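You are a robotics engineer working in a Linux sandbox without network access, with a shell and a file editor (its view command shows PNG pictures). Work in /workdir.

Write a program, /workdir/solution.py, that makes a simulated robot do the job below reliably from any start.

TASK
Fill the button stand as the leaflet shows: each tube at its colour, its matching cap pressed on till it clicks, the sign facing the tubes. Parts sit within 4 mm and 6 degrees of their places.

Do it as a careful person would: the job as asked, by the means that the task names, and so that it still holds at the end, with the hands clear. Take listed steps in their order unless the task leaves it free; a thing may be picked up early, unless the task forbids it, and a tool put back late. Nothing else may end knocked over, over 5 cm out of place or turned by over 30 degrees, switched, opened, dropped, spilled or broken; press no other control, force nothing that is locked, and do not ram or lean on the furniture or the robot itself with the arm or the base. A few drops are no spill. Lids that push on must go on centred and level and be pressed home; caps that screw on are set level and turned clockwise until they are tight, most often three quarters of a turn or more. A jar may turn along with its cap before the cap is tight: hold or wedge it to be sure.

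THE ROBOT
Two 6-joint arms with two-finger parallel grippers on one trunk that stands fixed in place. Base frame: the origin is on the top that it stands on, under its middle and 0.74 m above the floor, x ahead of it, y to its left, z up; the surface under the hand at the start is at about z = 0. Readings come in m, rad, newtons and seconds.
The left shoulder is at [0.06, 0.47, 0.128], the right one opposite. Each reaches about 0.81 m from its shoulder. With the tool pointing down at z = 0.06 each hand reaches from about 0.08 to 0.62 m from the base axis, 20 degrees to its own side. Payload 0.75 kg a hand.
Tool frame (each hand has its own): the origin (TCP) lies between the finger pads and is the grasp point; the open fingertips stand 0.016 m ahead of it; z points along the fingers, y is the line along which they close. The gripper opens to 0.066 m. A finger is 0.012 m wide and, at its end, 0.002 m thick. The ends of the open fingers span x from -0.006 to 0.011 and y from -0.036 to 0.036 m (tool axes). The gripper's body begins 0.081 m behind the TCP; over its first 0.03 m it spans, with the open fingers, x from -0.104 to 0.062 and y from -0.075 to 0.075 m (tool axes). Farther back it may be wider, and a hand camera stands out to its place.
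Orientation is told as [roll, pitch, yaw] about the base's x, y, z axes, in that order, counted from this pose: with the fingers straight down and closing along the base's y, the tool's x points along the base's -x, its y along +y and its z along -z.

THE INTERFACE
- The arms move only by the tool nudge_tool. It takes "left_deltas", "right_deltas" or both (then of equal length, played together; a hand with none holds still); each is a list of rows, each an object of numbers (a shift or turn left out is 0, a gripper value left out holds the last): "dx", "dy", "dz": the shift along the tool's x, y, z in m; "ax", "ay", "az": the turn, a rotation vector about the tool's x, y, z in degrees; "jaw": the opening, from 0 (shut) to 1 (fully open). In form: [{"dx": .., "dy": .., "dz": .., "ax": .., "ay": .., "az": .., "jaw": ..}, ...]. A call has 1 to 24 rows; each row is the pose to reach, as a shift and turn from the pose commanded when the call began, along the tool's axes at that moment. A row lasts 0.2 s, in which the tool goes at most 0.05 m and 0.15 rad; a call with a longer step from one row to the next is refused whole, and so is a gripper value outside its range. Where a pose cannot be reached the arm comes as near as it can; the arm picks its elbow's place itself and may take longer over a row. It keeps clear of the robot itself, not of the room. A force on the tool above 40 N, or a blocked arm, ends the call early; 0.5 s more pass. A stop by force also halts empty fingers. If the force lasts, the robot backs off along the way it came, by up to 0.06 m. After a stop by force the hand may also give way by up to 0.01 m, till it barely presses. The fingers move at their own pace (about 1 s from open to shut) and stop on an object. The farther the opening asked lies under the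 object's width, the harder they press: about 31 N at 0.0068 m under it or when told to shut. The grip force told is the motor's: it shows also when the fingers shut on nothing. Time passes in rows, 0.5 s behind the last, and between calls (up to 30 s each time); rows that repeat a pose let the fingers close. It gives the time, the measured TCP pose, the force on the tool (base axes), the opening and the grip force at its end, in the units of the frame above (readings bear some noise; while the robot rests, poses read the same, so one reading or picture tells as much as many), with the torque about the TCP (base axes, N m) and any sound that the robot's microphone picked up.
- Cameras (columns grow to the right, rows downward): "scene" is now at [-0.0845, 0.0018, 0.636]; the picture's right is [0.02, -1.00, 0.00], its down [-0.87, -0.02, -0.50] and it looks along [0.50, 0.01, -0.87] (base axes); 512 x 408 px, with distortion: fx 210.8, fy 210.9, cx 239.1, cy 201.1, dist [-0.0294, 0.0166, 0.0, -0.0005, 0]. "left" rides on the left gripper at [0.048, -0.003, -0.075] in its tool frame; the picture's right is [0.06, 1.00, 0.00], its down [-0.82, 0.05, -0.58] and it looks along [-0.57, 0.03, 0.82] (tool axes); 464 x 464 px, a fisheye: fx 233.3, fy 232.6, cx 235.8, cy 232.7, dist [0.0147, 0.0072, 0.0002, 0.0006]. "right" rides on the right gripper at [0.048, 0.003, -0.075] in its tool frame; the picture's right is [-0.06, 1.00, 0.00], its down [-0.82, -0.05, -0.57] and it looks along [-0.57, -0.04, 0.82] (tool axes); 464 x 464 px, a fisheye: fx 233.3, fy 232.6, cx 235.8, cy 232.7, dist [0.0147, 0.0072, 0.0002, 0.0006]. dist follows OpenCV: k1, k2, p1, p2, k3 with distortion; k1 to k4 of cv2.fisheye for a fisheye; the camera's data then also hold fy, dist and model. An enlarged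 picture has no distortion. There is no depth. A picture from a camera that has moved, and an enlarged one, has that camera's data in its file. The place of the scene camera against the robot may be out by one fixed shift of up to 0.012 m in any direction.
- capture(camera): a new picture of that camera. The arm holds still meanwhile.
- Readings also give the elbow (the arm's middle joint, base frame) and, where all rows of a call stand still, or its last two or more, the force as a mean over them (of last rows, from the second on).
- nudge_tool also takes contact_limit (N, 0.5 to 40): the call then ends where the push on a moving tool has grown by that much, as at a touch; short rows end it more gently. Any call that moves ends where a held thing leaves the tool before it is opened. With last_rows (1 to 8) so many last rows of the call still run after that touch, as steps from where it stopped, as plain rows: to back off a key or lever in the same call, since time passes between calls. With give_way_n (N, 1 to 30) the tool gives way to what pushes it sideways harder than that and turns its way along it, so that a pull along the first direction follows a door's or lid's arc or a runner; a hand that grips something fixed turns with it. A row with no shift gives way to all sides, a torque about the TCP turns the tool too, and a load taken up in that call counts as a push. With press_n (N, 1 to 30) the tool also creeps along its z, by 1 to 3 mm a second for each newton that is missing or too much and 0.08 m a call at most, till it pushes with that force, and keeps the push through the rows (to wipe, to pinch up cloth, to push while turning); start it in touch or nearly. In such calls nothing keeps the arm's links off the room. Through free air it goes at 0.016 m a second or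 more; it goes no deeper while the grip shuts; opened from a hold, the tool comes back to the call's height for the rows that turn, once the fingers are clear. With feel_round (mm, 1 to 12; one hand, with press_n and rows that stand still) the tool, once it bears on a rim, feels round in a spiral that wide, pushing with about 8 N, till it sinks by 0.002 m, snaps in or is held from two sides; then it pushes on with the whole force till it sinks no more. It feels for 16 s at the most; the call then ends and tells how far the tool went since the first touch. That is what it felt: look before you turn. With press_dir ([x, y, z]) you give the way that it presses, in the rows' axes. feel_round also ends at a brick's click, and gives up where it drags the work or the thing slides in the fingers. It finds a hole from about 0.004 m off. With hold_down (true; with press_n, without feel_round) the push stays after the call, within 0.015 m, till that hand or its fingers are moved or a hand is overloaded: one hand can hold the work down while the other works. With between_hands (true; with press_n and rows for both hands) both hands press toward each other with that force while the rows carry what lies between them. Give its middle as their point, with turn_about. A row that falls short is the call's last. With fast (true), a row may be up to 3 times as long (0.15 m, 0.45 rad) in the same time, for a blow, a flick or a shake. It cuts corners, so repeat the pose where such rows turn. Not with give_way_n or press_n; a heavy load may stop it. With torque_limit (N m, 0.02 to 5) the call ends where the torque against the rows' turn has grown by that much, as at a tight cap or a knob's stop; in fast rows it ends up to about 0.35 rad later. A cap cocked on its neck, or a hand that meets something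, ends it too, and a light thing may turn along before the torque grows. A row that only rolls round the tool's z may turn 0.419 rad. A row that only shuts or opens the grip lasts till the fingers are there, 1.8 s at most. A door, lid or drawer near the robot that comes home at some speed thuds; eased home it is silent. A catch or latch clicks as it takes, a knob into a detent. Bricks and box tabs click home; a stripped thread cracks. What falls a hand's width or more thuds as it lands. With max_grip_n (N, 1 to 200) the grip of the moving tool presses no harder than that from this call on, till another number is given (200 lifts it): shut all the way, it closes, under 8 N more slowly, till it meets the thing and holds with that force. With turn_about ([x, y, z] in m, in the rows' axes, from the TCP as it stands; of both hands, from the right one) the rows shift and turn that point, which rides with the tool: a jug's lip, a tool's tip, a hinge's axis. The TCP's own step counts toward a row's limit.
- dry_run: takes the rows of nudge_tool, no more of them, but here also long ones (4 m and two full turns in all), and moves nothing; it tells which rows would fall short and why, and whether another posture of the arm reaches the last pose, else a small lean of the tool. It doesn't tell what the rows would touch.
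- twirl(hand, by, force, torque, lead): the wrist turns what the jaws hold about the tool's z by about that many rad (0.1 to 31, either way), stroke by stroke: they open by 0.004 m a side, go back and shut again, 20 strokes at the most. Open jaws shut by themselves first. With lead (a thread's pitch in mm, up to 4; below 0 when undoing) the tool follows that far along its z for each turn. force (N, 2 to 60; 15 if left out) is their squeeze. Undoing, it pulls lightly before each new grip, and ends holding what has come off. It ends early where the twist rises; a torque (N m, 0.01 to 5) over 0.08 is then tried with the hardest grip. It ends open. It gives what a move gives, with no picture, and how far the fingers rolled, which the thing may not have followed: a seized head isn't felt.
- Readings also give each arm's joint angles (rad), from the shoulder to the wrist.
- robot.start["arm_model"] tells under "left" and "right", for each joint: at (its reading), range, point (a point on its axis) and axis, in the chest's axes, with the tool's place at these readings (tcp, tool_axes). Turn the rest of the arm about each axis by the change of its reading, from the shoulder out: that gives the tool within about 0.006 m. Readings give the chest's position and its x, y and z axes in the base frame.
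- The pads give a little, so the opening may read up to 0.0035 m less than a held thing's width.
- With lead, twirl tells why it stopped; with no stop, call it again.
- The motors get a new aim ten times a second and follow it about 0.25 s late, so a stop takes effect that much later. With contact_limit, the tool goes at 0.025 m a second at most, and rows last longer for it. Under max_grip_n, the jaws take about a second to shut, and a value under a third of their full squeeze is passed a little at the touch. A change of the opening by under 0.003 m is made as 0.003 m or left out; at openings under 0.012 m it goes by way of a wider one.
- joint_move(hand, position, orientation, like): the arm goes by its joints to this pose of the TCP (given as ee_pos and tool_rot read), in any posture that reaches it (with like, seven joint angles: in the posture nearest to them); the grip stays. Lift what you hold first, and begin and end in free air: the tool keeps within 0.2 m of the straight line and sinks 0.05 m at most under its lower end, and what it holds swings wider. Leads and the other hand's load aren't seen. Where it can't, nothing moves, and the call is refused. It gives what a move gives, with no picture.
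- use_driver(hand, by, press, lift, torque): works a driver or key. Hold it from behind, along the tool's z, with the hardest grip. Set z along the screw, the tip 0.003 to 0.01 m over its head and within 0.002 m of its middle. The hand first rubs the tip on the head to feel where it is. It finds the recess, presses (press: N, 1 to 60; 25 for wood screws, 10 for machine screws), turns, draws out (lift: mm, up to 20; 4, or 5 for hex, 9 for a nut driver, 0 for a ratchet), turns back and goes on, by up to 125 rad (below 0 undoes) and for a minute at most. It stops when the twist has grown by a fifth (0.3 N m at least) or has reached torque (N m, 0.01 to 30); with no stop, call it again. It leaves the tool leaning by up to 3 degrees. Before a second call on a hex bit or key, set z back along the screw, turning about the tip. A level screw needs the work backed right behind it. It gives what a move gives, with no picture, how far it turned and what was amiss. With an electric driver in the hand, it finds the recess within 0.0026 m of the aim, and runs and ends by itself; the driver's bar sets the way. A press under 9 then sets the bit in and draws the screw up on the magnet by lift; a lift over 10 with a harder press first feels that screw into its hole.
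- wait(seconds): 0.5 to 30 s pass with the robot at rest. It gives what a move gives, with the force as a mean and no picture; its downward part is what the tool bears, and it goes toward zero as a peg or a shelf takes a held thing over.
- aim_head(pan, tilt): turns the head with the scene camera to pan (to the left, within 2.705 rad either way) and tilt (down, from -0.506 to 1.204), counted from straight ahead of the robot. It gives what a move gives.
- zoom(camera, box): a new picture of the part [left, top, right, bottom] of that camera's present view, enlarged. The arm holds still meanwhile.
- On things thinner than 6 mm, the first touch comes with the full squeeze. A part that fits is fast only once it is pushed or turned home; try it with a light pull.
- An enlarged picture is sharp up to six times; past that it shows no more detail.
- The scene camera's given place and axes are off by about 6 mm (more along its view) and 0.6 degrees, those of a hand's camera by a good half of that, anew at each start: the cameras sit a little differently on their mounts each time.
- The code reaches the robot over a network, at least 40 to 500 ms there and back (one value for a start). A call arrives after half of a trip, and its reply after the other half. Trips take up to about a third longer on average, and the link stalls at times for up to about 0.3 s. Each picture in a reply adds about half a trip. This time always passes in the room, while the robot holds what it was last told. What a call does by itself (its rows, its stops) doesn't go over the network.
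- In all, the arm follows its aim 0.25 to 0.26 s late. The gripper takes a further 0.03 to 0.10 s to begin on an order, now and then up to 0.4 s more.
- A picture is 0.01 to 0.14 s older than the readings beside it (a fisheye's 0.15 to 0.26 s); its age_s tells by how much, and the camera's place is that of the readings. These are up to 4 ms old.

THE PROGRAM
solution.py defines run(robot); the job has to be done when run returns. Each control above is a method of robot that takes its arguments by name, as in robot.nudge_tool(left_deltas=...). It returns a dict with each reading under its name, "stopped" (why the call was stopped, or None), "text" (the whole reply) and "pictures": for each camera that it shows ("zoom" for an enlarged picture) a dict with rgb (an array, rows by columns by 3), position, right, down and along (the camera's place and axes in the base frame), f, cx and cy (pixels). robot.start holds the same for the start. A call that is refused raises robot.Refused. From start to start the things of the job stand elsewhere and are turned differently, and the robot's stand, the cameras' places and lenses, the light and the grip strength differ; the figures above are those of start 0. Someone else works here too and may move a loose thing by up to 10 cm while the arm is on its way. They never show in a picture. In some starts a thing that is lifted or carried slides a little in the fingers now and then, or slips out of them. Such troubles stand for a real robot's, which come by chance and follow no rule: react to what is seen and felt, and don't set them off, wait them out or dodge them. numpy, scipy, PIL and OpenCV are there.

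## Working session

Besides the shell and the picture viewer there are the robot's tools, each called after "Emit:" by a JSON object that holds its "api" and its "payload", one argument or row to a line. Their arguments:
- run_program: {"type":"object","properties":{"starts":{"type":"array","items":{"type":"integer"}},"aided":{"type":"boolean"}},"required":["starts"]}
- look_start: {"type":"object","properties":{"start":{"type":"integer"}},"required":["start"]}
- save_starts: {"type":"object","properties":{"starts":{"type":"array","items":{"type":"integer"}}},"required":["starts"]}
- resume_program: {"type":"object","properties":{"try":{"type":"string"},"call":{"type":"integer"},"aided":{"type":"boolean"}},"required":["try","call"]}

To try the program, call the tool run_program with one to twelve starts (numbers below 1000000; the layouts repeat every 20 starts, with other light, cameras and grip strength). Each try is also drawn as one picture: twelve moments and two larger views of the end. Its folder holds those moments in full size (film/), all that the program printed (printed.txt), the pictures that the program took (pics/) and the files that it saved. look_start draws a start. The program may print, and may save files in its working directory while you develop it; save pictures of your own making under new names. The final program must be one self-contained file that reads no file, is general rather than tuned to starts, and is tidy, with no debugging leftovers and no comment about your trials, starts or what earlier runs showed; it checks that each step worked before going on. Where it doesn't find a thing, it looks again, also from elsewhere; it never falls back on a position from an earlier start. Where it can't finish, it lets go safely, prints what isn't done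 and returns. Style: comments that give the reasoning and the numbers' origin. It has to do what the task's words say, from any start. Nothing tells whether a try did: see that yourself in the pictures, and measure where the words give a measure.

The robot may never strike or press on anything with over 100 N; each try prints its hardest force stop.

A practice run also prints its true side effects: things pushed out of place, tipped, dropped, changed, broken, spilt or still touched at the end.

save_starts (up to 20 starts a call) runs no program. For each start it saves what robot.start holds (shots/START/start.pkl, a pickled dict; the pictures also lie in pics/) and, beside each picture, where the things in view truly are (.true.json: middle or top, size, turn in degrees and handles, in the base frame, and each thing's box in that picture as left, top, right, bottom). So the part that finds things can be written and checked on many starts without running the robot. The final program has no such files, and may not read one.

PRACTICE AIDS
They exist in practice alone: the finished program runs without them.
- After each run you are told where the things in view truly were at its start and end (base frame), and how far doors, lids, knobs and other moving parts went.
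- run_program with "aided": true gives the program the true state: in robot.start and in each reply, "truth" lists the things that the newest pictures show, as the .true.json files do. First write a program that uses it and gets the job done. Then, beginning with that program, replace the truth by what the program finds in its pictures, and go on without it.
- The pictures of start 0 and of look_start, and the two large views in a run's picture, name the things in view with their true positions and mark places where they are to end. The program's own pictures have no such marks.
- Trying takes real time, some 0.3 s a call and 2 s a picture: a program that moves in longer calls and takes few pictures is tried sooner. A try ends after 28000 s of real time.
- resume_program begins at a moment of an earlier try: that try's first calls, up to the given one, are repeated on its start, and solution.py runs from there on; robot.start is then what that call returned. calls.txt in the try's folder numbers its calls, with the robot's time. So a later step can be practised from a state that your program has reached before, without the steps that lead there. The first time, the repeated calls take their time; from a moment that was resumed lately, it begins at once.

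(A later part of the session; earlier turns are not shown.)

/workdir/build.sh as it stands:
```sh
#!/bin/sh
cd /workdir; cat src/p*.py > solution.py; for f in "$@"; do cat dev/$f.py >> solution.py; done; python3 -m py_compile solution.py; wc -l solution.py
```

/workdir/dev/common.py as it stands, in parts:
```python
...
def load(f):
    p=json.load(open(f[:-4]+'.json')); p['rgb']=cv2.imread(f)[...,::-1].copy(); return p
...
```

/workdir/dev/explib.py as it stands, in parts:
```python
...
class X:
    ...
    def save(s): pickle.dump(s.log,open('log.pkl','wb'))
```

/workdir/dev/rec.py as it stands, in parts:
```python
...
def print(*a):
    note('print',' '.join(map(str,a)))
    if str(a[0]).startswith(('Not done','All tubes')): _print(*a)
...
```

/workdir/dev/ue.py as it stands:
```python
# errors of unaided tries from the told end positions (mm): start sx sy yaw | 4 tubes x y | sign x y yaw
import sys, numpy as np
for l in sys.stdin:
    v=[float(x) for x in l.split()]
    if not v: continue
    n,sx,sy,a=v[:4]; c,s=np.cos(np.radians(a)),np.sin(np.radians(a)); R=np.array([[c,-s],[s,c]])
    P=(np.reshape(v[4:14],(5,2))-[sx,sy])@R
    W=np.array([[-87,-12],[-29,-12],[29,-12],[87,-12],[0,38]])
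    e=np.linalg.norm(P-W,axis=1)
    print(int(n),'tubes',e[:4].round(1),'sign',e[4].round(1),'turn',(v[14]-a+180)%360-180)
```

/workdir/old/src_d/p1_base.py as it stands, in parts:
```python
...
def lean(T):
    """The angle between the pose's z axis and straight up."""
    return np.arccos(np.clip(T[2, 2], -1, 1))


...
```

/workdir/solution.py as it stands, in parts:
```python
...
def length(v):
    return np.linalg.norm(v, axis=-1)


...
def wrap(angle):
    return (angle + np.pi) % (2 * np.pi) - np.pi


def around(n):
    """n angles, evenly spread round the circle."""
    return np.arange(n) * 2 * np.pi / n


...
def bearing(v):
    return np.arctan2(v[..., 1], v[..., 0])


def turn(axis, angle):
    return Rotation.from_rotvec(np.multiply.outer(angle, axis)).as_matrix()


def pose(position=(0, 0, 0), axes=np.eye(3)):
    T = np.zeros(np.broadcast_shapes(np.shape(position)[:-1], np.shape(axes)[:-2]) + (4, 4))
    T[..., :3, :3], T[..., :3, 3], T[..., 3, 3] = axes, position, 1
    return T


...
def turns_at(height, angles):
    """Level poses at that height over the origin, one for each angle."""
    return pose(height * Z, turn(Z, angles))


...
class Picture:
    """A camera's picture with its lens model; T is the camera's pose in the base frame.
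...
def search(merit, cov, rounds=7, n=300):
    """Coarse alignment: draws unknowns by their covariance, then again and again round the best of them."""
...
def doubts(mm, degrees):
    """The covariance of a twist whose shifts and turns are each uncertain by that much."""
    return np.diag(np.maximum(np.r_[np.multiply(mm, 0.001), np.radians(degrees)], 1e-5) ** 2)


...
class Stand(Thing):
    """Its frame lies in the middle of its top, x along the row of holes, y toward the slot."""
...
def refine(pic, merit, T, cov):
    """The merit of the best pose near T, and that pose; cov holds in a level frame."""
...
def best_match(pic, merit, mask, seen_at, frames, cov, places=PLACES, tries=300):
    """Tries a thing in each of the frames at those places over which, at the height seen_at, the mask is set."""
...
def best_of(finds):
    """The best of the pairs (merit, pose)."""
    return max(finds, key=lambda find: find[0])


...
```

Emit:
{"api": "resume_program", "payload": {
  "try": "048_start243",
  "call": 387,
  "aided": true
}}

```text
start 243: the program ran to its end; ended at 686 s after 7 calls; force stops 0; side effects: none; picture: runs/049_start243/film.png
truly, at the start (base frame, m): button stand middle [0.397, 0.043, 0.02], turned 2.0 degrees; red button tube middle [0.438, 0.226, 0.045], turned -106.0 degrees; yellow button tube middle [0.384, 0.37, 0.045], turned 138.0 degrees; green button tube middle [0.282, 0.178, 0.045], turned 44.0 degrees; blue button tube middle [0.285, 0.262, 0.045], turned 141.0 degrees; buttons sign middle [0.479, -0.209, 0.085], turned -81.0 degrees; red button cap middle [0.301, -0.121, 0.01], turned 64.0 degrees; yellow button cap middle [0.222, -0.014, 0.01], turned 156.0 degrees; green button cap middle [0.27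, -0.285, 0.01], turned -113.0 degrees; blue button cap middle [0.105, -0.133, 0.01], turned 168.0 degrees; sign holder middle [0.479, -0.209, 0.015], turned -81.0 degrees; leaflet middle [0.643, 0.114, 0.133], turned -92.0 degrees; orange sieve middle [0.26, 0.558, 0.012], turned -65.0 degrees
truly, at the end (base frame, m): button stand middle [0.397, 0.043, 0.02], turned 2.0 degrees; red button tube middle [0.31, 0.027, 0.059], turned -133.0 degrees; yellow button tube middle [0.369, 0.029, 0.059], turned 125.0 degrees; green button tube middle [0.427, 0.032, 0.059], turned 75.0 degrees; blue button tube middle [0.485, 0.034, 0.059], turned -172.0 degrees; buttons sign middle [0.395, 0.079, 0.094], turned 3.0 degrees; red button cap middle [0.31, 0.027, 0.1], turned 96.0 degrees; yellow button cap middle [0.369, 0.029, 0.1], turned 129.0 degrees; green button cap middle [0.427, 0.032, 0.1], turned -170.0 degrees; blue button cap middle [0.485, 0.034, 0.1], turned -71.0 degrees; leaflet middle [0.643, 0.114, 0.133], turned -92.0 degrees; sign holder middle [0.476, -0.209, 0.015], turned -81.0 degrees
held off [-0.7  0. ] z 0.094 tilt 0 open 0.003 hand [0. 0. 0.] [0. 0. 0.] F [-0.7  2.2 -1.4]
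0.006 off [-0.7  0. ] z 0.094 tilt 0 open 0.0059 hand [-0.9 -0.5 -1. ] [ 0.3  0.2 -0.2] F [-0.9  1.7  0. ]
0.009 off [-0.7 -2. ] z 0.094 tilt 2 open 0.0097 hand [-1.  -0.8 -0.8] [ 0.3  0.1 -0.2] F [-0.1  1.4 -0.5]
0.039 off [-0.7 -2. ] z 0.094 tilt 2 open 0.0389 hand [-1.9 -0.8 -1.1] [ 0.4  0.3 -0.5] F [-1.7  3.6 -1.3]
```

Emit:
{"api": "resume_program", "payload": {
  "try": "048_start245",
  "call": 313,
  "aided": true
}}

```text
start 245: the program ran to its end; ended at 610 s after 7 calls; force stops 0; side effects: none; picture: runs/050_start245/film.png
truly, at the start (base frame, m): button stand middle [0.373, 0.026, 0.02], turned 13.0 degrees; red button tube middle [0.312, 0.306, 0.045], turned -133.0 degrees; yellow button tube middle [0.384, 0.295, 0.045], turned 89.0 degrees; green button tube middle [0.299, 0.217, 0.045], turned -4.0 degrees; blue button tube middle [0.442, 0.17, 0.045], turned -175.0 degrees; buttons sign middle [0.48, -0.265, 0.085], turned -89.0 degrees; red button cap middle [0.305, -0.103, 0.01], turned -55.0 degrees; yellow button cap middle [0.121, -0.078, 0.01], turned 152.0 degrees; green button cap middle [0.212, -0.282, 0.01], turned -91.0 degrees; blue button cap middle [0.305, -0.181, 0.01], turned 21.0 degrees; sign holder middle [0.48, -0.265, 0.015], turned -89.0 degrees; leaflet middle [0.638, 0.072, 0.133], turned -94.0 degrees
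truly, at the end (base frame, m): button stand middle [0.373, 0.026, 0.02], turned 13.0 degrees; red button tube middle [0.292, -0.005, 0.059], turned -166.0 degrees; yellow button tube middle [0.348, 0.008, 0.059], turned 101.0 degrees; green button tube middle [0.404, 0.02, 0.059], turned 22.0 degrees; blue button tube middle [0.461, 0.034, 0.059], turned -145.0 degrees; buttons sign middle [0.363, 0.065, 0.094], turned 13.0 degrees; red button cap middle [0.292, -0.005, 0.1], turned -72.0 degrees; yellow button cap middle [0.348, 0.008, 0.1], turned -105.0 degrees; green button cap middle [0.404, 0.02, 0.1], turned -169.0 degrees; blue button cap middle [0.461, 0.034, 0.1], turned -27.0 degrees; leaflet middle [0.638, 0.072, 0.133], turned -94.0 degrees; sign holder middle [0.48, -0.265, 0.015], turned -89.0 degrees; orange sieve middle [0.26, 0.558, 0.012], turned -65.0 degrees; purple sieve middle [0.385, 0.558, 0.012], turned 35.0 degrees
held off [-0.4  0.1] z 0.094 tilt 1 open 0.003 hand [0. 0. 0.] [0. 0. 0.] F [-2.2 -3.9  6.3]
0.006 off [0. 2.] z 0.094 tilt 2 open 0.0059 hand [-2.3  1.8 -8.7] [-0.2  1.2  0.3] F [-2.3 -2.8 -0.6]
0.009 off [-1.   2.2] z 0.094 tilt 2 open 0.0098 hand [ -2.6   1.2 -10.3] [-0.5  1.5  0.3] F [-4.1 -4.3 -0.8]
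0.039 off [-1.   2.2] z 0.094 tilt 2 open 0.0388 hand [ -1.6   2.  -10. ] [-0.3  1.2  0.4] F [1.7 0.7 1.3]
```

Emit:
{"api": "resume_program", "payload": {
  "try": "048_start247",
  "call": 365,
  "aided": true
}}

```text
start 247: the program ran to its end; ended at 824 s after 7 calls; force stops 0; side effects: none; picture: runs/051_start247/film.png
truly, at the start (base frame, m): button stand middle [0.318, -0.006, 0.02], turned 10.0 degrees; red button tube middle [0.282, 0.3, 0.045], turned -11.0 degrees; yellow button tube middle [0.416, 0.229, 0.045], turned 76.0 degrees; green button tube middle [0.073, 0.081, 0.045], turned -174.0 degrees; blue button tube middle [0.259, 0.138, 0.045], turned -102.0 degrees; buttons sign middle [0.425, -0.269, 0.085], turned -108.0 degrees; red button cap middle [0.304, -0.125, 0.01], turned 4.0 degrees; yellow button cap middle [0.07, -0.141, 0.01], turned 158.0 degrees; green button cap middle [0.208, -0.325, 0.01], turned -57.0 degrees; blue button cap middle [0.157, -0.184, 0.01], turned -99.0 degrees; sign holder middle [0.425, -0.269, 0.015], turned -108.0 degrees; leaflet middle [0.598, 0.153, 0.133], turned -88.0 degrees
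truly, at the end (base frame, m): button stand middle [0.318, -0.006, 0.02], turned 10.0 degrees; red button tube middle [0.234, -0.033, 0.059], turned -33.0 degrees; yellow button tube middle [0.291, -0.023, 0.059], turned 85.0 degrees; green button tube middle [0.348, -0.012, 0.059], turned -167.0 degrees; blue button tube middle [0.405, -0.003, 0.059], turned -63.0 degrees; buttons sign middle [0.311, 0.031, 0.094], turned 10.0 degrees; red button cap middle [0.234, -0.033, 0.1], turned -15.0 degrees; yellow button cap middle [0.291, -0.023, 0.1], turned 92.0 degrees; green button cap middle [0.348, -0.012, 0.1], turned -2.0 degrees; blue button cap middle [0.405, -0.003, 0.1], turned -75.0 degrees; leaflet middle [0.598, 0.153, 0.133], turned -88.0 degrees; sign holder middle [0.424, -0.269, 0.015], turned -108.0 degrees; purple sieve middle [0.335, 0.558, 0.012], turned 35.0 degrees; orange sieve middle [0.21, 0.558, 0.012], turned -65.0 degrees
held off [-0.5 -0.3] z 0.094 tilt 0 open 0.0032 hand [0. 0. 0.] [0. 0. 0.] F [-1.5 -3.4  1.2]
0.006 off [-0.5 -0.3] z 0.094 tilt 0 open 0.0063 hand [-1.3 -0.3 -4.5] [-0.8  0.5 -0. ] F [-1.8 -4.3 -0.8]
0.009 off [-0.5 -0.3] z 0.094 tilt 0 open 0.0084 hand [-1.3  0.6 -4.7] [-0.7  0.5  0.2] F [-2.1 -3.  -0.1]
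0.039 off [-0.5 -0.3] z 0.094 tilt 0 open 0.0385 hand [-1.6  0.3 -4.9] [-1.   0.5  0.2] F [-1.6 -3.5 -1. ]
```

```bash
cd /workdir && cp old/src_k/*.py src/ && ./build.sh && cmp solution.py old/final_v2.py && echo "solution.py = final_v2"; python3 - <<'E'
import pickle,re,numpy as np
log=pickle.load(open('/workdir/runs/038_start175/log.pkl','rb'))
print([t['centre'] for l in log[-6:] for t in l['truth'] or [] if t['name'] in('buttons sign','button stand')][:4])
a=[]
for l in open('/tmp/signs.txt'):
    m=re.match(r'(\S+) \[(.*)\] t(\S+)',l); v=np.array([float(x) for x in m[2].replace(',',' ').split()])
    if np.linalg.norm(v)<8: a.append((v[0],v[1]+0.2,float(m[3])))
a=np.array(a); lean=a[a[:,2]>=2]; up=a[a[:,2]==0]
print('leaning',len(lean),'across: mean %.2f sd %.2f'%(abs(lean[:,1]).mean(),abs(lean[:,1]).std()),np.sort(abs(lean[:,1])).round(1),'tilts',sorted(set(lean[:,2])))
print('upright',len(up),'across sd %.2f, along max %.1f'%(up[:,1].std(),abs(a[:,0]).max()),'; rounding alone gives sd %.2f'%(2/12)**.5)
E
```

```text
2020 solution.py
solution.py = final_v2
[[0.217, 0.08, 0.02], [0.218, 0.118, 0.094], [0.217, 0.08, 0.02], [0.218, 0.118, 0.094]]
leaning 15 across: mean 2.67 sd 0.57 [1.4 1.8 2.3 2.3 2.5 2.6 2.6 2.8 2.8 2.9 3.  3.  3.  3.2 3.9] tilts [np.float64(2.0), np.float64(3.0)]
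upright 41 across sd 0.49, along max 1.7 ; rounding alone gives sd 0.41
```

Emit:
{"api": "run_program", "payload": {
  "starts": [250,251,252,253,254,255,256,257,258,259]
}}

```text
start 250: the program ran to its end; ended at 822 s after 404 calls; force stops 0; side effects: none; picture: runs/052_start250/film.png
truly, at the start (base frame, m): button stand middle [0.391, -0.097, 0.02], turned 168.0 degrees; red button tube middle [0.447, 0.19, 0.045], turned -102.0 degrees; yellow button tube middle [0.35, 0.226, 0.045], turned 156.0 degrees; green button tube middle [0.139, 0.012, 0.045], turned 136.0 degrees; blue button tube middle [0.464, 0.126, 0.045], turned 36.0 degrees; buttons sign middle [0.492, -0.364, 0.085], turned -95.0 degrees; red button cap middle [0.387, -0.249, 0.01], turned -114.0 degrees; yellow button cap middle [0.298, -0.224, 0.01], turned 177.0 degrees; green button cap middle [0.22, -0.293, 0.01], turned -76.0 degrees; blue button cap middle [0.091, -0.281, 0.01], turned -74.0 degrees; leaflet middle [0.653, -0.009, 0.133], turned -93.0 degrees; sign holder middle [0.492, -0.364, 0.015], turned -95.0 degrees; purple sieve middle [0.385, 0.458, 0.012], turned 35.0 degrees; orange sieve middle [0.26, 0.458, 0.012], turned -65.0 degrees
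truly, at the end (base frame, m): button stand middle [0.391, -0.097, 0.02], turned 168.0 degrees; red button tube middle [0.478, -0.104, 0.059], turned -175.0 degrees; yellow button tube middle [0.423, -0.091, 0.059], turned 84.0 degrees; green button tube middle [0.366, -0.08, 0.059], turned 93.0 degrees; blue button tube middle [0.309, -0.067, 0.059], turned 24.0 degrees; buttons sign middle [0.384, -0.136, 0.094], turned 168.0 degrees; red button cap middle [0.478, -0.104, 0.1], turned -81.0 degrees; yellow button cap middle [0.423, -0.091, 0.1], turned 158.0 degrees; green button cap middle [0.366, -0.08, 0.1], turned -87.0 degrees; blue button cap middle [0.309, -0.067, 0.1], turned -131.0 degrees; orange sieve middle [0.26, 0.458, 0.012], turned -65.0 degrees; purple sieve middle [0.385, 0.458, 0.012], turned 35.0 degrees; catch pan middle [0.26, 0.588, 0.012], turned -90.0 degrees; green sieve middle [0.385, 0.588, 0.012], turned -15.0 degrees; sign holder middle [0.489, -0.364, 0.015], turned -95.0 degrees; bead funnel middle [0.495, 0.61, 0.035], turned -90.0 degrees
yellow cap: the yellow cap left the fingers
All tubes, caps and the sign are in place.

start 251: the program ran to its end; ended at 608 s after 350 calls; force stops 0; side effects: none; picture: runs/052_start251/film.png
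truly, at the start (base frame, m): button stand middle [0.318, -0.06, 0.02], turned -101.0 degrees; red button tube middle [0.361, 0.215, 0.045], turned -164.0 degrees; yellow button tube middle [0.243, 0.309, 0.045], turned -96.0 degrees; green button tube middle [0.164, 0.082, 0.045], turned 89.0 degrees; blue button tube middle [0.325, 0.146, 0.045], turned 58.0 degrees; buttons sign middle [0.46, -0.288, 0.085], turned -91.0 degrees; red button cap middle [0.377, -0.281, 0.01], turned -83.0 degrees; yellow button cap middle [0.315, -0.292, 0.01], turned -22.0 degrees; green button cap middle [0.312, -0.377, 0.01], turned -152.0 degrees; blue button cap middle [0.191, -0.276, 0.01], turned -175.0 degrees; leaflet middle [0.623, -0.059, 0.133], turned -93.0 degrees; sign holder middle [0.46, -0.288, 0.015], turned -91.0 degrees
truly, at the end (base frame, m): button stand middle [0.318, -0.06, 0.02], turned -101.0 degrees; red button tube middle [0.322, 0.027, 0.059], turned -161.0 degrees; yellow button tube middle [0.313, -0.029, 0.059], turned -122.0 degrees; green button tube middle [0.301, -0.086, 0.059], turned 78.0 degrees; blue button tube middle [0.29, -0.143, 0.059], turned 1.0 degrees; buttons sign middle [0.352, -0.066, 0.094], turned -101.0 degrees; red button cap middle [0.322, 0.027, 0.1], turned -12.0 degrees; yellow button cap middle [0.313, -0.029, 0.1], turned 20.0 degrees; green button cap middle [0.301, -0.086, 0.1], turned -133.0 degrees; blue button cap middle [0.29, -0.143, 0.1], turned 175.0 degrees; orange sieve middle [0.26, 0.508, 0.012], turned -65.0 degrees; purple sieve middle [0.385, 0.508, 0.012], turned 35.0 degrees; catch pan middle [0.26, 0.638, 0.012], turned -90.0 degrees; green sieve middle [0.385, 0.638, 0.012], turned -15.0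 degrees; sign holder middle [0.458, -0.289, 0.015], turned -90.0 degrees; bead funnel middle [0.495, 0.66, 0.035], turned -90.0 degrees
All tubes, caps and the sign are in place.

start 252: the program ran to its end; ended at 655 s after 347 calls; force stops 0; side effects: none; picture: runs/052_start252/film.png
truly, at the start (base frame, m): button stand middle [0.417, -0.079, 0.02], turned -80.0 degrees; red button tube middle [0.25, 0.268, 0.045], turned -164.0 degrees; yellow button tube middle [0.315, 0.251, 0.045], turned 75.0 degrees; green button tube middle [0.237, 0.051, 0.045], turned 110.0 degrees; blue button tube middle [0.22, 0.185, 0.045], turned 124.0 degrees; buttons sign middle [0.443, -0.347, 0.085], turned -88.0 degrees; red button cap middle [0.349, -0.293, 0.01], turned -135.0 degrees; yellow button cap middle [0.213, -0.208, 0.01], turned 41.0 degrees; green button cap middle [0.314, -0.37, 0.01], turned 32.0 degrees; blue button cap middle [0.167, -0.356, 0.01], turned -75.0 degrees; sign holder middle [0.443, -0.347, 0.015], turned -88.0 degrees; leaflet middle [0.655, -0.023, 0.133], turned -87.0 degrees
truly, at the end (base frame, m): button stand middle [0.417, -0.079, 0.02], turned -80.0 degrees; red button tube middle [0.39, 0.005, 0.059], turned -155.0 degrees; yellow button tube middle [0.4, -0.052, 0.059], turned 82.0 degrees; green button tube middle [0.41, -0.109, 0.059], turned 88.0 degrees; blue button tube middle [0.42, -0.166, 0.059], turned 103.0 degrees; buttons sign middle [0.455, -0.073, 0.094], turned -81.0 degrees; red button cap middle [0.39, 0.005, 0.1], turned -65.0 degrees; yellow button cap middle [0.4, -0.052, 0.1], turned 50.0 degrees; green button cap middle [0.41, -0.109, 0.1], turned 99.0 degrees;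 blue button cap middle [0.42, -0.166, 0.1], turned -65.0 degrees; orange sieve middle [0.26, 0.458, 0.012], turned -65.0 degrees; purple sieve middle [0.385, 0.458, 0.012], turned 35.0 degrees; catch pan middle [0.26, 0.588, 0.012], turned -90.0 degrees; sign holder middle [0.439, -0.347, 0.015], turned -88.0 degrees; green sieve middle [0.385, 0.588, 0.012], turned -15.0 degrees; bead funnel middle [0.495, 0.61, 0.035], turned -90.0 degrees
All tubes, caps and the sign are in place.

start 253: the program ran to its end; ended at 639 s after 353 calls; force stops 0; side effects: none; picture: runs/052_start253/film.png
truly, at the start (base frame, m): button stand middle [0.211, 0.043, 0.02], turned -179.0 degrees; red button tube middle [0.126, 0.311, 0.045], turned 9.0 degrees; yellow button tube middle [0.431, 0.31, 0.045], turned -168.0 degrees; green button tube middle [0.229, 0.231, 0.045], turned 93.0 degrees; blue button tube middle [0.329, 0.345, 0.045], turned 99.0 degrees; buttons sign middle [0.484, -0.165, 0.085], turned -55.0 degrees; red button cap middle [0.164, -0.105, 0.01], turned -5.0 degrees; yellow button cap middle [0.235, -0.091, 0.01], turned 76.0 degrees; green button cap middle [0.306, -0.254, 0.01], turned -63.0 degrees; blue button cap middle [0.058, -0.197, 0.01], turned -36.0 degrees; sign holder middle [0.484, -0.165, 0.015], turned -55.0 degrees; leaflet middle [0.587, 0.222, 0.133], turned -94.0 degrees
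truly, at the end (base frame, m): button stand middle [0.211, 0.043, 0.02], turned -179.0 degrees; red button tube middle [0.297, 0.057, 0.059], turned 23.0 degrees; yellow button tube middle [0.239, 0.056, 0.059], turned 179.0 degrees; green button tube middle [0.182, 0.055, 0.059], turned 110.0 degrees; blue button tube middle [0.124, 0.054, 0.059], turned 85.0 degrees; buttons sign middle [0.211, 0.006, 0.094], turned -179.0 degrees; red button cap middle [0.297, 0.057, 0.1], turned -5.0 degrees; yellow button cap middle [0.239, 0.056, 0.1], turned 108.0 degrees; green button cap middle [0.182, 0.055, 0.1], turned -61.0 degrees; blue button cap middle [0.124, 0.054, 0.1], turned -126.0 degrees; purple sieve middle [0.335, 0.608, 0.012], turned 35.0 degrees; orange sieve middle [0.21, 0.608, 0.012], turned -65.0 degrees; green sieve middle [0.335, 0.738, 0.012], turned -15.0 degrees; catch pan middle [0.21, 0.738, 0.012], turned -90.0 degrees; leaflet middle [0.587, 0.222, 0.133], turned -94.0 degrees; sign holder middle [0.484, -0.165, 0.015], turned -55.0 degrees
All tubes, caps and the sign are in place.

start 254: the program ran to its end; ended at 761 s after 357 calls; force stops 0; side effects: none; picture: runs/052_start254/film.png
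truly, at the start (base frame, m): button stand middle [0.269, 0.055, 0.02], turned 18.0 degrees; red button tube middle [0.323, 0.293, 0.045], turned -52.0 degrees; yellow button tube middle [0.431, 0.357, 0.045], turned 88.0 degrees; green button tube middle [0.259, 0.241, 0.045], turned -28.0 degrees; blue button tube middle [0.374, 0.189, 0.045], turned 26.0 degrees; buttons sign middle [0.549, -0.191, 0.085], turned -103.0 degrees; red button cap middle [0.417, -0.129, 0.01], turned -168.0 degrees; yellow button cap middle [0.271, -0.143, 0.01], turned -95.0 degrees; green button cap middle [0.408, -0.227, 0.01], turned 104.0 degrees; blue button cap middle [0.175, -0.104, 0.01], turned -29.0 degrees; leaflet middle [0.615, 0.141, 0.133], turned -76.0 degrees; sign holder middle [0.549, -0.191, 0.015], turned -103.0 degrees; purple sieve middle [0.385, 0.558, 0.012], turned 35.0 degrees; orange sieve middle [0.26, 0.558, 0.012], turned -65.0 degrees
truly, at the end (base frame, m): button stand middle [0.269, 0.055, 0.02], turned 18.0 degrees; red button tube middle [0.19, 0.017, 0.059], turned -108.0 degrees; yellow button tube middle [0.245, 0.035, 0.059], turned -14.0 degrees; green button tube middle [0.3, 0.053, 0.059], turned 7.0 degrees; blue button tube middle [0.355, 0.071, 0.059], turned 60.0 degrees; buttons sign middle [0.258, 0.089, 0.094], turned 18.0 degrees; red button cap middle [0.19, 0.017, 0.1], turned -100.0 degrees; yellow button cap middle [0.245, 0.035, 0.1], turned -107.0 degrees; green button cap middle [0.3, 0.053, 0.1], turned 93.0 degrees; blue button cap middle [0.355, 0.071, 0.1], turned 49.0 degrees; orange sieve middle [0.26, 0.558, 0.012], turned -65.0 degrees; purple sieve middle [0.385, 0.558, 0.012], turned 35.0 degrees; catch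 pan middle [0.26, 0.688, 0.012], turned -90.0 degrees; green sieve middle [0.385, 0.688, 0.012], turned -15.0 degrees; bead funnel middle [0.495, 0.71, 0.035], turned -90.0 degrees
red cap: it isn't where it was
All tubes, caps and the sign are in place.

start 255: the program ran to its end; ended at 743 s after 384 calls; force stops 0; side effects: none; picture: runs/052_start255/film.png
truly, at the start (base frame, m): button stand middle [0.217, 0.08, 0.02], turned -4.0 degrees; red button tube middle [0.175, 0.351, 0.045], turned -177.0 degrees; yellow button tube middle [0.332, 0.395, 0.045], turned -79.0 degrees; green button tube middle [0.292, 0.192, 0.045], turned 8.0 degrees; blue button tube middle [0.355, 0.232, 0.045], turned 149.0 degrees; buttons sign middle [0.377, -0.11, 0.085], turned -88.0 degrees; red button cap middle [0.255, -0.134, 0.01], turned 91.0 degrees; yellow button cap middle [0.195, -0.065, 0.01], turned 177.0 degrees; green button cap middle [0.351, -0.261, 0.01], turned -24.0 degrees; blue button cap middle [0.167, -0.164, 0.01], turned 69.0 degrees; sign holder middle [0.377, -0.11, 0.015], turned -88.0 degrees; leaflet middle [0.533, 0.222, 0.133], turned -78.0 degrees; purple sieve middle [0.335, 0.608, 0.012], turned 35.0 degrees; orange sieve middle [0.21, 0.608, 0.012], turned -65.0 degrees
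truly, at the end (base frame, m): button stand middle [0.217, 0.08, 0.02], turned -4.0 degrees; red button tube middle [0.129, 0.073, 0.059], turned 152.0 degrees; yellow button tube middle [0.186, 0.07, 0.059], turned -98.0 degrees; green button tube middle [0.244, 0.066, 0.059], turned -13.0 degrees; blue button tube middle [0.302, 0.062, 0.059], turned 155.0 degrees; buttons sign middle [0.218, 0.118, 0.094], turned -4.0 degrees; red button cap middle [0.129, 0.073, 0.1], turned 102.0 degrees; yellow button cap middle [0.186, 0.07, 0.1], turned -157.0 degrees; green button cap middle [0.244, 0.066, 0.1], turned -87.0 degrees; blue button cap middle [0.302, 0.062, 0.1], turned 109.0 degrees; purple sieve middle [0.335, 0.608, 0.012], turned 35.0 degrees; orange sieve middle [0.21, 0.608, 0.012], turned -65.0 degrees; leaflet middle [0.533, 0.222, 0.133], turned -78.0 degrees; green sieve middle [0.335, 0.738, 0.012], turned -15.0 degrees; catch pan middle [0.21, 0.738, 0.012], turned -90.0 degrees; bead funnel middle [0.445, 0.76, 0.035], turned -90.0 degrees
red cap: it didn't click
sign: it isn't seen down in its slot
All tubes, caps and the sign are in place.

start 256: the program ran to its end; ended at 593 s after 351 calls; force stops 0; side effects: none; picture: runs/052_start256/film.png
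truly, at the start (base frame, m): button stand middle [0.288, 0.001, 0.02], turned 6.0 degrees; red button tube middle [0.314, 0.285, 0.045], turned 146.0 degrees; yellow button tube middle [0.416, 0.272, 0.045], turned 101.0 degrees; green button tube middle [0.339, 0.2, 0.045], turned 61.0 degrees; blue button tube middle [0.384, 0.132, 0.045], turned 115.0 degrees; buttons sign middle [0.455, -0.327, 0.085], turned -80.0 degrees; red button cap middle [0.305, -0.129, 0.01], turned -87.0 degrees; yellow button cap middle [0.25, -0.215, 0.01], turned 2.0 degrees; green button cap middle [0.415, -0.183, 0.01], turned 45.0 degrees; blue button cap middle [0.173, -0.236, 0.01], turned -51.0 degrees; leaflet middle [0.585, 0.055, 0.133], turned -89.0 degrees; sign holder middle [0.455, -0.327, 0.015], turned -80.0 degrees; purple sieve middle [0.385, 0.508, 0.012], turned 35.0 degrees; orange sieve middle [0.26, 0.508, 0.012], turned -65.0 degrees
truly, at the end (base frame, m): button stand middle [0.288, 0.001, 0.02], turned 6.0 degrees; red button tube middle [0.203, -0.019, 0.059], turned 105.0 degrees; yellow button tube middle [0.261, -0.013, 0.059], turned 55.0 degrees; green button tube middle [0.318, -0.008, 0.059], turned 78.0 degrees; blue button tube middle [0.376, -0.002, 0.059], turned 137.0 degrees; buttons sign middle [0.284, 0.039, 0.094], turned 6.0 degrees; red button cap middle [0.203, -0.019, 0.1], turned -67.0 degrees; yellow button cap middle [0.261, -0.013, 0.1], turned -8.0 degrees; green button cap middle [0.318, -0.008, 0.1], turned 4.0 degrees; blue button cap middle [0.376, -0.002, 0.1], turned -30.0 degrees; orange sieve middle [0.26, 0.508, 0.012], turned -65.0 degrees; purple sieve middle [0.385, 0.508, 0.012], turned 35.0 degrees; catch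 pan middle [0.26, 0.638, 0.012], turned -90.0 degrees; sign holder middle [0.451, -0.328, 0.015], turned -81.0 degrees; green sieve middle [0.385, 0.638, 0.012], turned -15.0 degrees; bead funnel middle [0.495, 0.66, 0.035], turned -90.0 degrees
yellow tube: the yellow tube left the fingers
green cap: it isn't where it was
All tubes, caps and the sign are in place.

start 257: the program ran to its end; ended at 655 s after 336 calls; force stops 0; side effects: none; picture: runs/052_start257/film.png
truly, at the start (base frame, m): button stand middle [0.297, 0.006, 0.02], turned -162.0 degrees; red button tube middle [0.208, 0.242, 0.045], turned -34.0 degrees; yellow button tube middle [0.282, 0.317, 0.045], turned 30.0 degrees; green button tube middle [0.284, 0.188, 0.045], turned -75.0 degrees; blue button tube middle [0.417, 0.169, 0.045], turned 19.0 degrees; buttons sign middle [0.561, -0.224, 0.085], turned -101.0 degrees; red button cap middle [0.346, -0.181, 0.01], turned -49.0 degrees; yellow button cap middle [0.222, -0.187, 0.01], turned -36.0 degrees; green button cap middle [0.414, -0.334, 0.01], turned -137.0 degrees; blue button cap middle [0.145, -0.276, 0.01], turned 63.0 degrees; leaflet middle [0.623, 0.169, 0.133], turned -87.0 degrees; sign holder middle [0.561, -0.224, 0.015], turned -101.0 degrees
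truly, at the end (base frame, m): button stand middle [0.297, 0.006, 0.02], turned -162.0 degrees; red button tube middle [0.377, 0.044, 0.059], turned -30.0 degrees; yellow button tube middle [0.322, 0.027, 0.059], turned 34.0 degrees; green button tube middle [0.266, 0.009, 0.059], turned -58.0 degrees; blue button tube middle [0.21, -0.01, 0.059], turned 38.0 degrees; buttons sign middle [0.308, -0.03, 0.094], turned -162.0 degrees; red button cap middle [0.376, 0.044, 0.1], turned -75.0 degrees; yellow button cap middle [0.322, 0.027, 0.1], turned -78.0 degrees; green button cap middle [0.266, 0.009, 0.1], turned -103.0 degrees; blue button cap middle [0.21, -0.01, 0.1], turned 67.0 degrees; orange sieve middle [0.26, 0.558, 0.012], turned -65.0 degrees; purple sieve middle [0.385, 0.558, 0.012], turned 35.0 degrees; catch pan middle [0.26, 0.688, 0.012], turned -90.0 degrees; green sieve middle [0.385, 0.688, 0.012], turned -15.0 degrees; bead funnel middle [0.495, 0.71, 0.035], turned -90.0 degrees; sign holder middle [0.556, -0.224, 0.015], turned -101.0 degrees
blue tube: it met the hole's rim
All tubes, caps and the sign are in place.

start 258: the program ran to its end; ended at 757 s after 413 calls; force stops 0; side effects: none; picture: runs/052_start258/film.png
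truly, at the start (base frame, m): button stand middle [0.387, 0.061, 0.02], turned -178.0 degrees; red button tube middle [0.356, 0.176, 0.045], turned 157.0 degrees; yellow button tube middle [0.491, 0.186, 0.045], turned -167.0 degrees; green button tube middle [0.273, 0.172, 0.045], turned -42.0 degrees; blue button tube middle [0.41, 0.281, 0.045], turned -34.0 degrees; buttons sign middle [0.573, -0.143, 0.085], turned -89.0 degrees; red button cap middle [0.436, -0.136, 0.01], turned 16.0 degrees; yellow button cap middle [0.199, -0.026, 0.01], turned -58.0 degrees; green button cap middle [0.429, -0.273, 0.01], turned 91.0 degrees; blue button cap middle [0.175, -0.205, 0.01], turned 50.0 degrees; leaflet middle [0.647, 0.187, 0.133], turned -91.0 degrees; sign holder middle [0.573, -0.143, 0.015], turned -89.0 degrees
truly, at the end (base frame, m): button stand middle [0.387, 0.061, 0.02], turned -178.0 degrees; red button tube middle [0.474, 0.076, 0.059], turned 141.0 degrees; yellow button tube middle [0.416, 0.074, 0.059], turned -178.0 degrees; green button tube middle [0.358, 0.073, 0.059], turned -27.0 degrees; blue button tube middle [0.3, 0.071, 0.059], turned -45.0 degrees; buttons sign middle [0.388, 0.02, 0.094], turned -178.0 degrees; red button cap middle [0.474, 0.076, 0.1], turned 106.0 degrees; yellow button cap middle [0.416, 0.074, 0.1], turned -57.0 degrees; green button cap middle [0.358, 0.073, 0.1], turned 152.0 degrees; blue button cap middle [0.3, 0.071, 0.1], turned 84.0 degrees; orange sieve middle [0.26, 0.558, 0.012], turned -65.0 degrees; purple sieve middle [0.385, 0.558, 0.012], turned 35.0 degrees; green sieve middle [0.385, 0.688, 0.012], turned -15.0 degrees
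red tube: the stand's colour marks don't show
red tube: the stand's colour marks don't show
yellow cap: it didn't click
All tubes, caps and the sign are in place.

start 259: the program ran to its end; ended at 701 s after 390 calls; force stops 0; side effects: none; picture: runs/052_start259/film.png
truly, at the start (base frame, m): button stand middle [0.4, -0.107, 0.02], turned -131.0 degrees; red button tube middle [0.485, 0.11, 0.045], turned -113.0 degrees; yellow button tube middle [0.38, 0.228, 0.045], turned -104.0 degrees; green button tube middle [0.21, 0.057, 0.045], turned -73.0 degrees; blue button tube middle [0.376, 0.136, 0.045], turned -99.0 degrees; buttons sign middle [0.479, -0.34, 0.085], turned -75.0 degrees; red button cap middle [0.371, -0.279, 0.01], turned -73.0 degrees; yellow button cap middle [0.188, -0.192, 0.01], turned 70.0 degrees; green button cap middle [0.347, -0.359, 0.01], turned -154.0 degrees; blue button cap middle [0.226, -0.283, 0.01], turned 70.0 degrees; sign holder middle [0.479, -0.34, 0.015], turned -75.0 degrees; leaflet middle [0.653, -0.006, 0.133], turned -92.0 degrees; purple sieve middle [0.385, 0.458, 0.012], turned 35.0 degrees; orange sieve middle [0.26, 0.458, 0.012], turned -65.0 degrees
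truly, at the end (base frame, m): button stand middle [0.4, -0.107, 0.02], turned -131.0 degrees; red button tube middle [0.449, -0.034, 0.059], turned 174.0 degrees; yellow button tube middle [0.411, -0.077, 0.059], turned -177.0 degrees; green button tube middle [0.373, -0.12, 0.059], turned -101.0 degrees; blue button tube middle [0.333, -0.165, 0.059], turned -157.0 degrees; buttons sign middle [0.429, -0.132, 0.094], turned -131.0 degrees; red button cap middle [0.449, -0.034, 0.1], turned -115.0 degrees; yellow button cap middle [0.411, -0.077, 0.1], turned 43.0 degrees; green button cap middle [0.373, -0.12, 0.1], turned -136.0 degrees; blue button cap middle [0.333, -0.165, 0.1], turned 43.0 degrees; orange sieve middle [0.26, 0.458, 0.012], turned -65.0 degrees; purple sieve middle [0.385, 0.458, 0.012], turned 35.0 degrees; catch pan middle [0.26, 0.588, 0.012], turned -90.0 degrees; green sieve middle [0.385, 0.588, 0.012], turned -15.0 degrees; sign holder middle [0.475, -0.341, 0.015], turned -75.0 degrees; bead funnel middle [0.495, 0.61, 0.035], turned -90.0 degrees
All tubes, caps and the sign are in place.
```

```bash
cd /workdir && cmp solution.py old/final_v2.py && echo "solution.py = final_v2" && python3 dev/ue.py <<'E'
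250 391 -97 168 478 -104 423 -91 366 -80 309 -67 384 -136 168
251 318 -60 -101 322 27 313 -29 301 -86 290 -143 352 -66 -101
252 417 -79 -80 390 5 400 -52 410 -109 420 -166 455 -73 -81
253 211 43 -179 297 57 239 56 182 55 124 54 211 6 -179
254 269 55 18 190 17 245 35 300 53 355 71 258 89 18
255 217 80 -4 129 73 186 70 244 66 302 62 218 118 -4
256 288 1 6 203 -19 261 -13 318 -8 376 -2 284 39 6
257 297 6 -162 377 44 322 27 266 9 210 -10 308 -30 -162
258 387 61 -178 474 76 416 74 358 73 300 71 388 20 -178
259 400 -107 -131 449 -34 411 -77 373 -120 333 -165 429 -132 -131
E
cat runs/039_start2*/printed.txt runs/040_start2*/printed.txt runs/052_start2*/printed.txt | sed -E 's/(red|yellow|green|blue) //g' | sort | uniq -c | sort -rn; head -12 runs/052_start258/calls.txt; ls runs/052_start258/pics | head -20
```

```text
solution.py = final_v2
250 tubes [0.9 1.2 1.2 0.6] sign 2.0 turn 0.0
251 tubes [1.1 1.3 0.4 0.4] sign 3.5 turn 0.0
252 tubes [0.4 0.5 0.7 0.8] sign 0.8 turn -1.0
253 tubes [0.9 0.9 0.5 0.6] sign 1.2 turn 0.0
254 tubes [0.3 0.4 0.5 0.7] sign 2.3 turn 0.0
255 tubes [1.2 1.2 1.1 1. ] sign 1.7 turn 0.0
256 tubes [1.1 1.1 0.1 0.3] sign 0.2 turn 0.0
257 tubes [1.  1.3 0.6 0.8] sign 0.8 turn 0.0
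258 tubes [0.5 0.4 1.1 1.1] sign 3.0 turn 0.0
259 tubes [1.1 1.1 1.5 0.9] sign 0.3 turn 0.0
     30 All tubes, caps and the sign are in place.
      6 cap: it isn't where it was
      5 tube: it met the hole's rim
      3 tube: the tube left the fingers
      3 cap: it didn't click
      2 tube: the stand's colour marks don't show
      2 cap: the cap left the fingers
      1 sign: it isn't seen down in its slot
      1 sign: it isn't between the fingers
      1 cap: it met the tube's rim
1 3.5 s nudge_tool
2 7.7 s nudge_tool
3 8.9 s aim_head
4 9.1 s capture
5 9.6 s zoom
6 11.1 s aim_head
7 11.2 s capture
8 11.7 s zoom
9 13.3 s aim_head
10 13.5 s capture
11 14.0 s zoom
12 14.5 s zoom
000_left.json
000_left.png
000_right.json
000_right.png
000_scene.json
000_scene.png
005_scene.json
005_scene.png
006_zoom.json
006_zoom.png
008_scene.json
008_scene.png
009_zoom.json
009_zoom.png
011_scene.json
011_scene.png
012_zoom.json
012_zoom.png
013_zoom.json
013_zoom.png
```

```bash
cd /workdir && python3 - <<'E'
from PIL import Image
p='runs/052_start258/pics/'
W=Image.new('RGB',(1536,816))
for k,(a,b) in enumerate((('005_scene','006_zoom'),('008_scene','009_zoom'),('011_scene','012_zoom'))):
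    W.paste(Image.open(p+a+'.png'),(512*k,0)); z=Image.open(p+b+'.png'); z.thumbnail((512,408)); W.paste(z,(512*k,408))
W.save('view/s258.png')
E
```

```text
(no output)
```

View /workdir/view/s258.png

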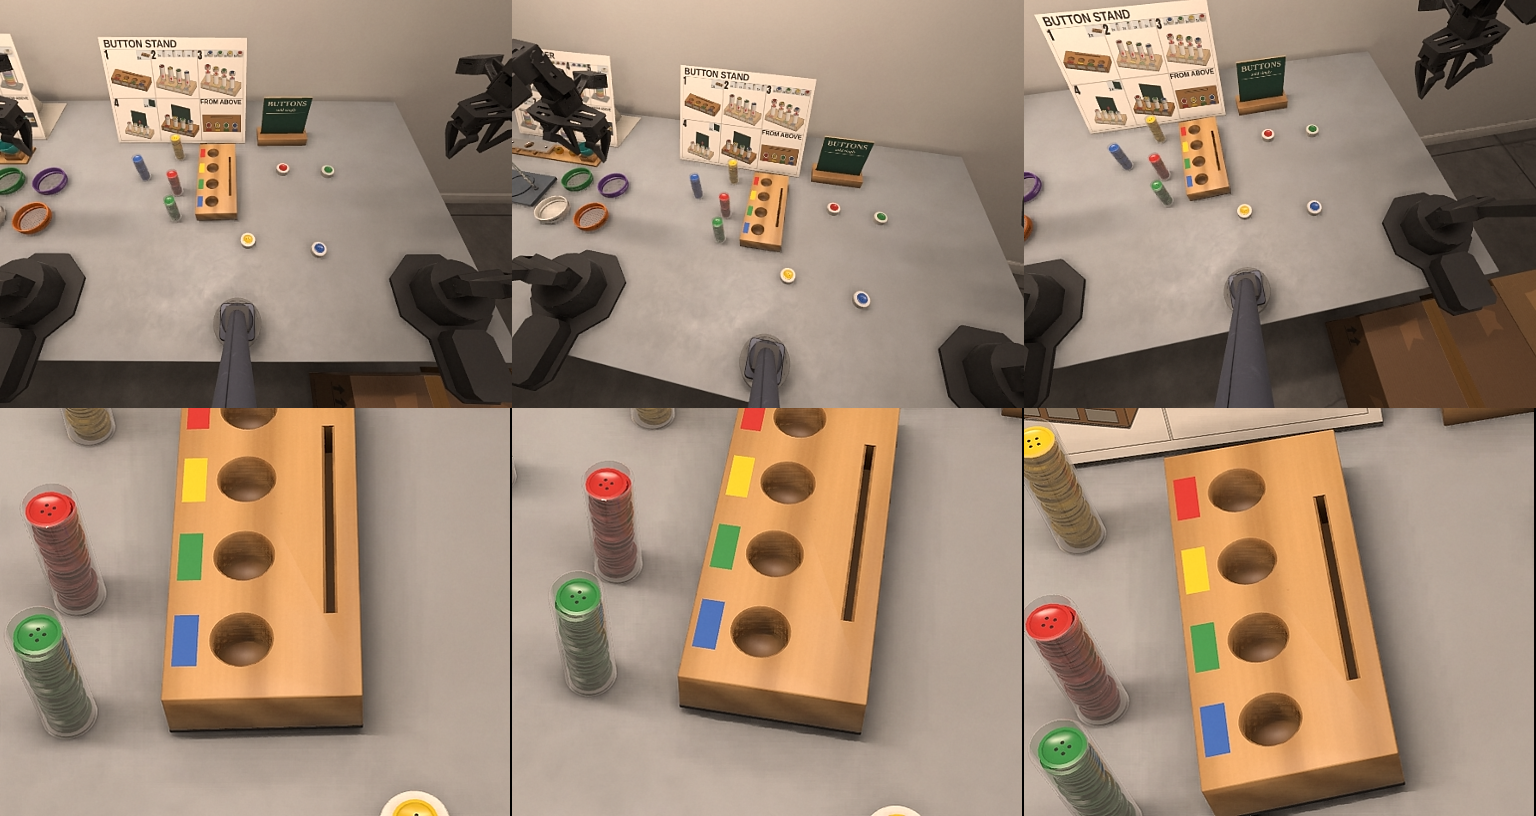

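```bash
cd /workdir && sed -n '/^class Stand/,/^class Leaflet/p' src/p3_things.py; sed -n '/^def search/,/^def [a-z_]*(.*$/p' src/p2_fit.py | head -30
```

```text
class Stand(Thing):
    """Its frame lies in the middle of its top, x along the row of holes, y toward the slot."""

    name, least_hits, least_share = "stand", 50, 0.42
    HALF, HEIGHT = np.array([0.125, 0.055]), 0.040
    HOLES, HOLE_RADIUS, HOLE_DEPTH = np.array([[x, -0.012, 0] for x in (-0.087, -0.029, 0.029, 0.087)]), 0.018, 0.026
    MARKS, MARK_HALF = HOLES * X - 0.043 * Y, (0.017 * X, 0.007 * Y)
    SLOT, SLOT_HALF = 0.0385 * Y, (0.0708 * X, 0.0032 * Y)
    SURROUND = box_skin([-0.14, -0.07, 0], [0.14, 0.07, 0], 1)

    def __init__(self):
        self.colours = None  # of the marks, along x
        self.filled = {}  # for each colour that has its tube: how high the top button stands over the hole

    def hole(self, colour):
        return self.HOLES[self.colours.index(colour)]

    def in_sight(self, points, eye):
        """Which points of the top aren't hidden from the eye by the tubes."""
        way, free = eye - points, np.ones(len(points), bool)
        for colour, height in self.filled.items():
            to_hole = (self.hole(colour) - points)[:, :2]
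            along = np.clip(np.sum(to_hole * way[:, :2], 1) / np.sum(way[:, :2] ** 2, 1),
                            0, height / max(eye[2], height))
            free &= length(along[:, None] * way[:, :2] - to_hole) > Cap.RADIUS + 0.001
        return free

    def solids(self):
        return [Solid(raised(self.T, -self.HEIGHT), self.HALF, self.HEIGHT)]

    def edges(self, eye):
        """The holes' rims, the colour marks, the slot and the top's outline."""
        edges, wood = Edges(), label_set(WOOD, SHADE)
        for hole, mark, colour in zip(self.HOLES, self.MARKS, self.colours):
            edges.arc(hole, self.HOLE_RADIUS, radial(around(32)), -LUMA, label_set(HOLLOW, SHADE, WOOD), wood)
            edges.rectangle(mark, *self.MARK_HALF, 0.003, TINT[colour] - TINT[WOOD], label_set(colour), wood)
        edges.rectangle(self.SLOT, *self.SLOT_HALF, 0.004, -LUMA, wood | label_set(HOLLOW, BLACK), wood)
        a, b = self.HALF[0] * X, self.HALF[1] * Y
        for out, along in ((a, b), (-a, b), (b, a), (-b, a)):
            if (eye - out) @ unit(out) < -0.005:  # a far edge stands against the table, a near one against a dim side
                edges.line(out - along, out + along, unit(out), 0.005, X - Z, wood, label_set(GREY))
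            elif (eye - out) @ unit(out) > 0.1 * eye[2]:
                edges.line(out - along, out + along, unit(out), 0.005, LUMA, wood, label_set(WOOD, SHADE, HOLLOW))
        edges.keep(self.in_sight(edges.arrays()[0], eye))
        return edges

    def merit(self, pic, T):
        """Wood on its top and none beyond, a dark slot, and dark holes or their tubes beside the colour marks."""
        cross = np.array([[0, 0, 0], X, -X, Y, -Y])
        wood = [[x, y, 0] for x in np.linspace(-0.116, 0.116, 9) for y in (0.018, 0.05)]
        wood += [[x, y, 0] for x in np.linspace(-0.116, 0.116, 5) for y in (-0.012, -0.046)]
        beyond = [[x, y, 0] for x in np.linspace(-0.11, 0.11, 5) for y in (-0.066, 0.066)]
        beyond += [[x, y, 0] for x in (-0.137, 0.137) for y in (-0.04, 0, 0.04)]
        merit = pic.score(T, wood, {WOOD: 1, SHADE: 0.2, GREY: -1.5}) + pic.score(T, beyond, {WOOD: -0.7})
        merit += pic.score(T, self.SLOT + np.linspace(-0.06, 0.06, 5)[:, None] * X,
                           {HOLLOW: 0.5, SHADE: 0.5, GREY: -0.5})
        for hole, mark, colour in zip(self.HOLES, self.MARKS, self.colours or [None] * 4):
            gains = dict.fromkeys(range(4) if colour is None else [colour], 2)
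            if colour in self.filled:
                merit += pic.score(T, hole + self.filled[colour] * Z + 0.009 * cross, gains)
                merit += pic.score(T, mark + cross * [0.012, 0.004, 0], {colour: 1})
            else:
                merit += pic.score(T, hole + 0.011 * cross, {HOLLOW: 1, SHADE: 1, WOOD: -0.3, GREY: -0.5})
                merit += pic.score(T, mark + cross * [0.012, 0.004, 0], {**gains, GREY: -0.5})
        return merit


class Leaflet(Thing):
def search(merit, cov, rounds=7, n=300):
    """Coarse alignment: draws unknowns by their covariance, then again and again round the best of them."""
    rng = np.random.default_rng(0)
    prior, mean, spread = inv(cov), np.zeros(len(cov)), 2 * cov
    for k in range(rounds):
        x = rng.multivariate_normal(mean, spread, 4 * n if k == 0 else n)
        x[0] = mean
        best = x[np.argsort(0.5 * np.einsum("ni,ij,nj->n", x, prior, x) - merit(x))[:n // 10]]
        mean, spread = best[:8].mean(0), 1.2 * np.cov(best.T)
    return best[0]


def doubts(mm, degrees):
```

```bash
cd /workdir/dev && cat > rs.py <<'E'
# rough stand search on the first scene pictures of all runs: error of the present search and of one that also tries +-1 hole
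import sys,glob,json,re,os,time; sys.path.insert(0,'/workdir')
import numpy as np
from PIL import Image
from solution import *
from multiprocessing import Pool
TRUE={0:(374,-44,59),1:(278,47,171),2:(255,22,-21),3:(397,43,2),4:(400,-65,15),5:(373,26,13),6:(389,-51,-56),7:(318,-6,10),8:(274,-1,-15),9:(330,14,43),
10:(391,-97,168),11:(318,-60,-101),12:(417,-79,-80),13:(211,43,-179),14:(269,55,18),15:(217,80,-4),16:(288,1,6),17:(297,6,-162),18:(387,61,-178),19:(401,-106,-131)}
def one(f):
    n=int(re.search(r'start(\d+)',f)[1]); d=json.load(open(f[:-3]+'json')); d['rgb']=np.array(Image.open(f).convert('RGB'))
    d.setdefault('f',d.get('fx')); whole=Picture(d); s=Stand(); cov=doubts([6,6,0],[0,0,3]); x,y,a=TRUE[n%20]
    err=lambda T:(round(float(length(T[:2,3]*1e3-[x,y]))),round(float(np.degrees(wrap(bearing(T[:3,0])-np.radians(a))))))
    m,T=best_match(whole,s.merit,whole.labels==WOOD,s.HEIGHT,turns_at(s.HEIGHT,around(48)),cov)
    m2,T2=best_of(refine(whole,s.merit,T@pose(k*0.058*X),cov) for k in (-1,0,1))
    mt,Tt=refine(whole,s.merit,pose([x/1e3,y/1e3,.04],turn(Z,np.radians(a))),cov)
    return f.split('runs/')[1],round(m),err(T),round(m2),err(T2),round(mt)
if __name__=='__main__':
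    fs=[]
    for d in sorted(glob.glob('/workdir/runs/0*')):
        p=sorted(glob.glob(d+'/pics/*_scene.png'))
        if len(p)>8 and int(d.split('runs/')[1][:3])>=20: fs+=p[1:4] if d.endswith('258') else p[1:2]
    R=Pool(os.cpu_count()).map(one,fs)
    bad=lambda e:e[0]>22 or abs(e[1])>8
    print(len(R),'pictures; bad now',sum(bad(r[2]) for r in R),'bad with shifts',sum(bad(r[4]) for r in R),'; merit at truth min/median',min(r[5] for r in R),np.median([r[5] for r in R]))
    for r in R:
        if bad(r[2]) or bad(r[4]) or r[1]<r[5]-15 or '258' in r[0]: print(r)
E
OMP_NUM_THREADS=1 timeout 560 python3 rs.py
```

```text
102 pictures; bad now 5 bad with shifts 3 ; merit at truth min/median 61 82.0
('021_start105/pics/005_scene.png', 75, (28, 2), 75, (28, 2), 71)
('021_start19/pics/005_scene.png', 72, (25, 1), 73, (25, 2), 61)
('035_start219/pics/005_scene.png', 78, (23, -1), 78, (23, -1), 78)
('052_start258/pics/005_scene.png', 63, (51, 0), 87, (10, 0), 87)
('052_start258/pics/008_scene.png', 61, (51, 1), 84, (11, 0), 85)
('052_start258/pics/011_scene.png', 82, (8, 0), 83, (8, 0), 84)
```

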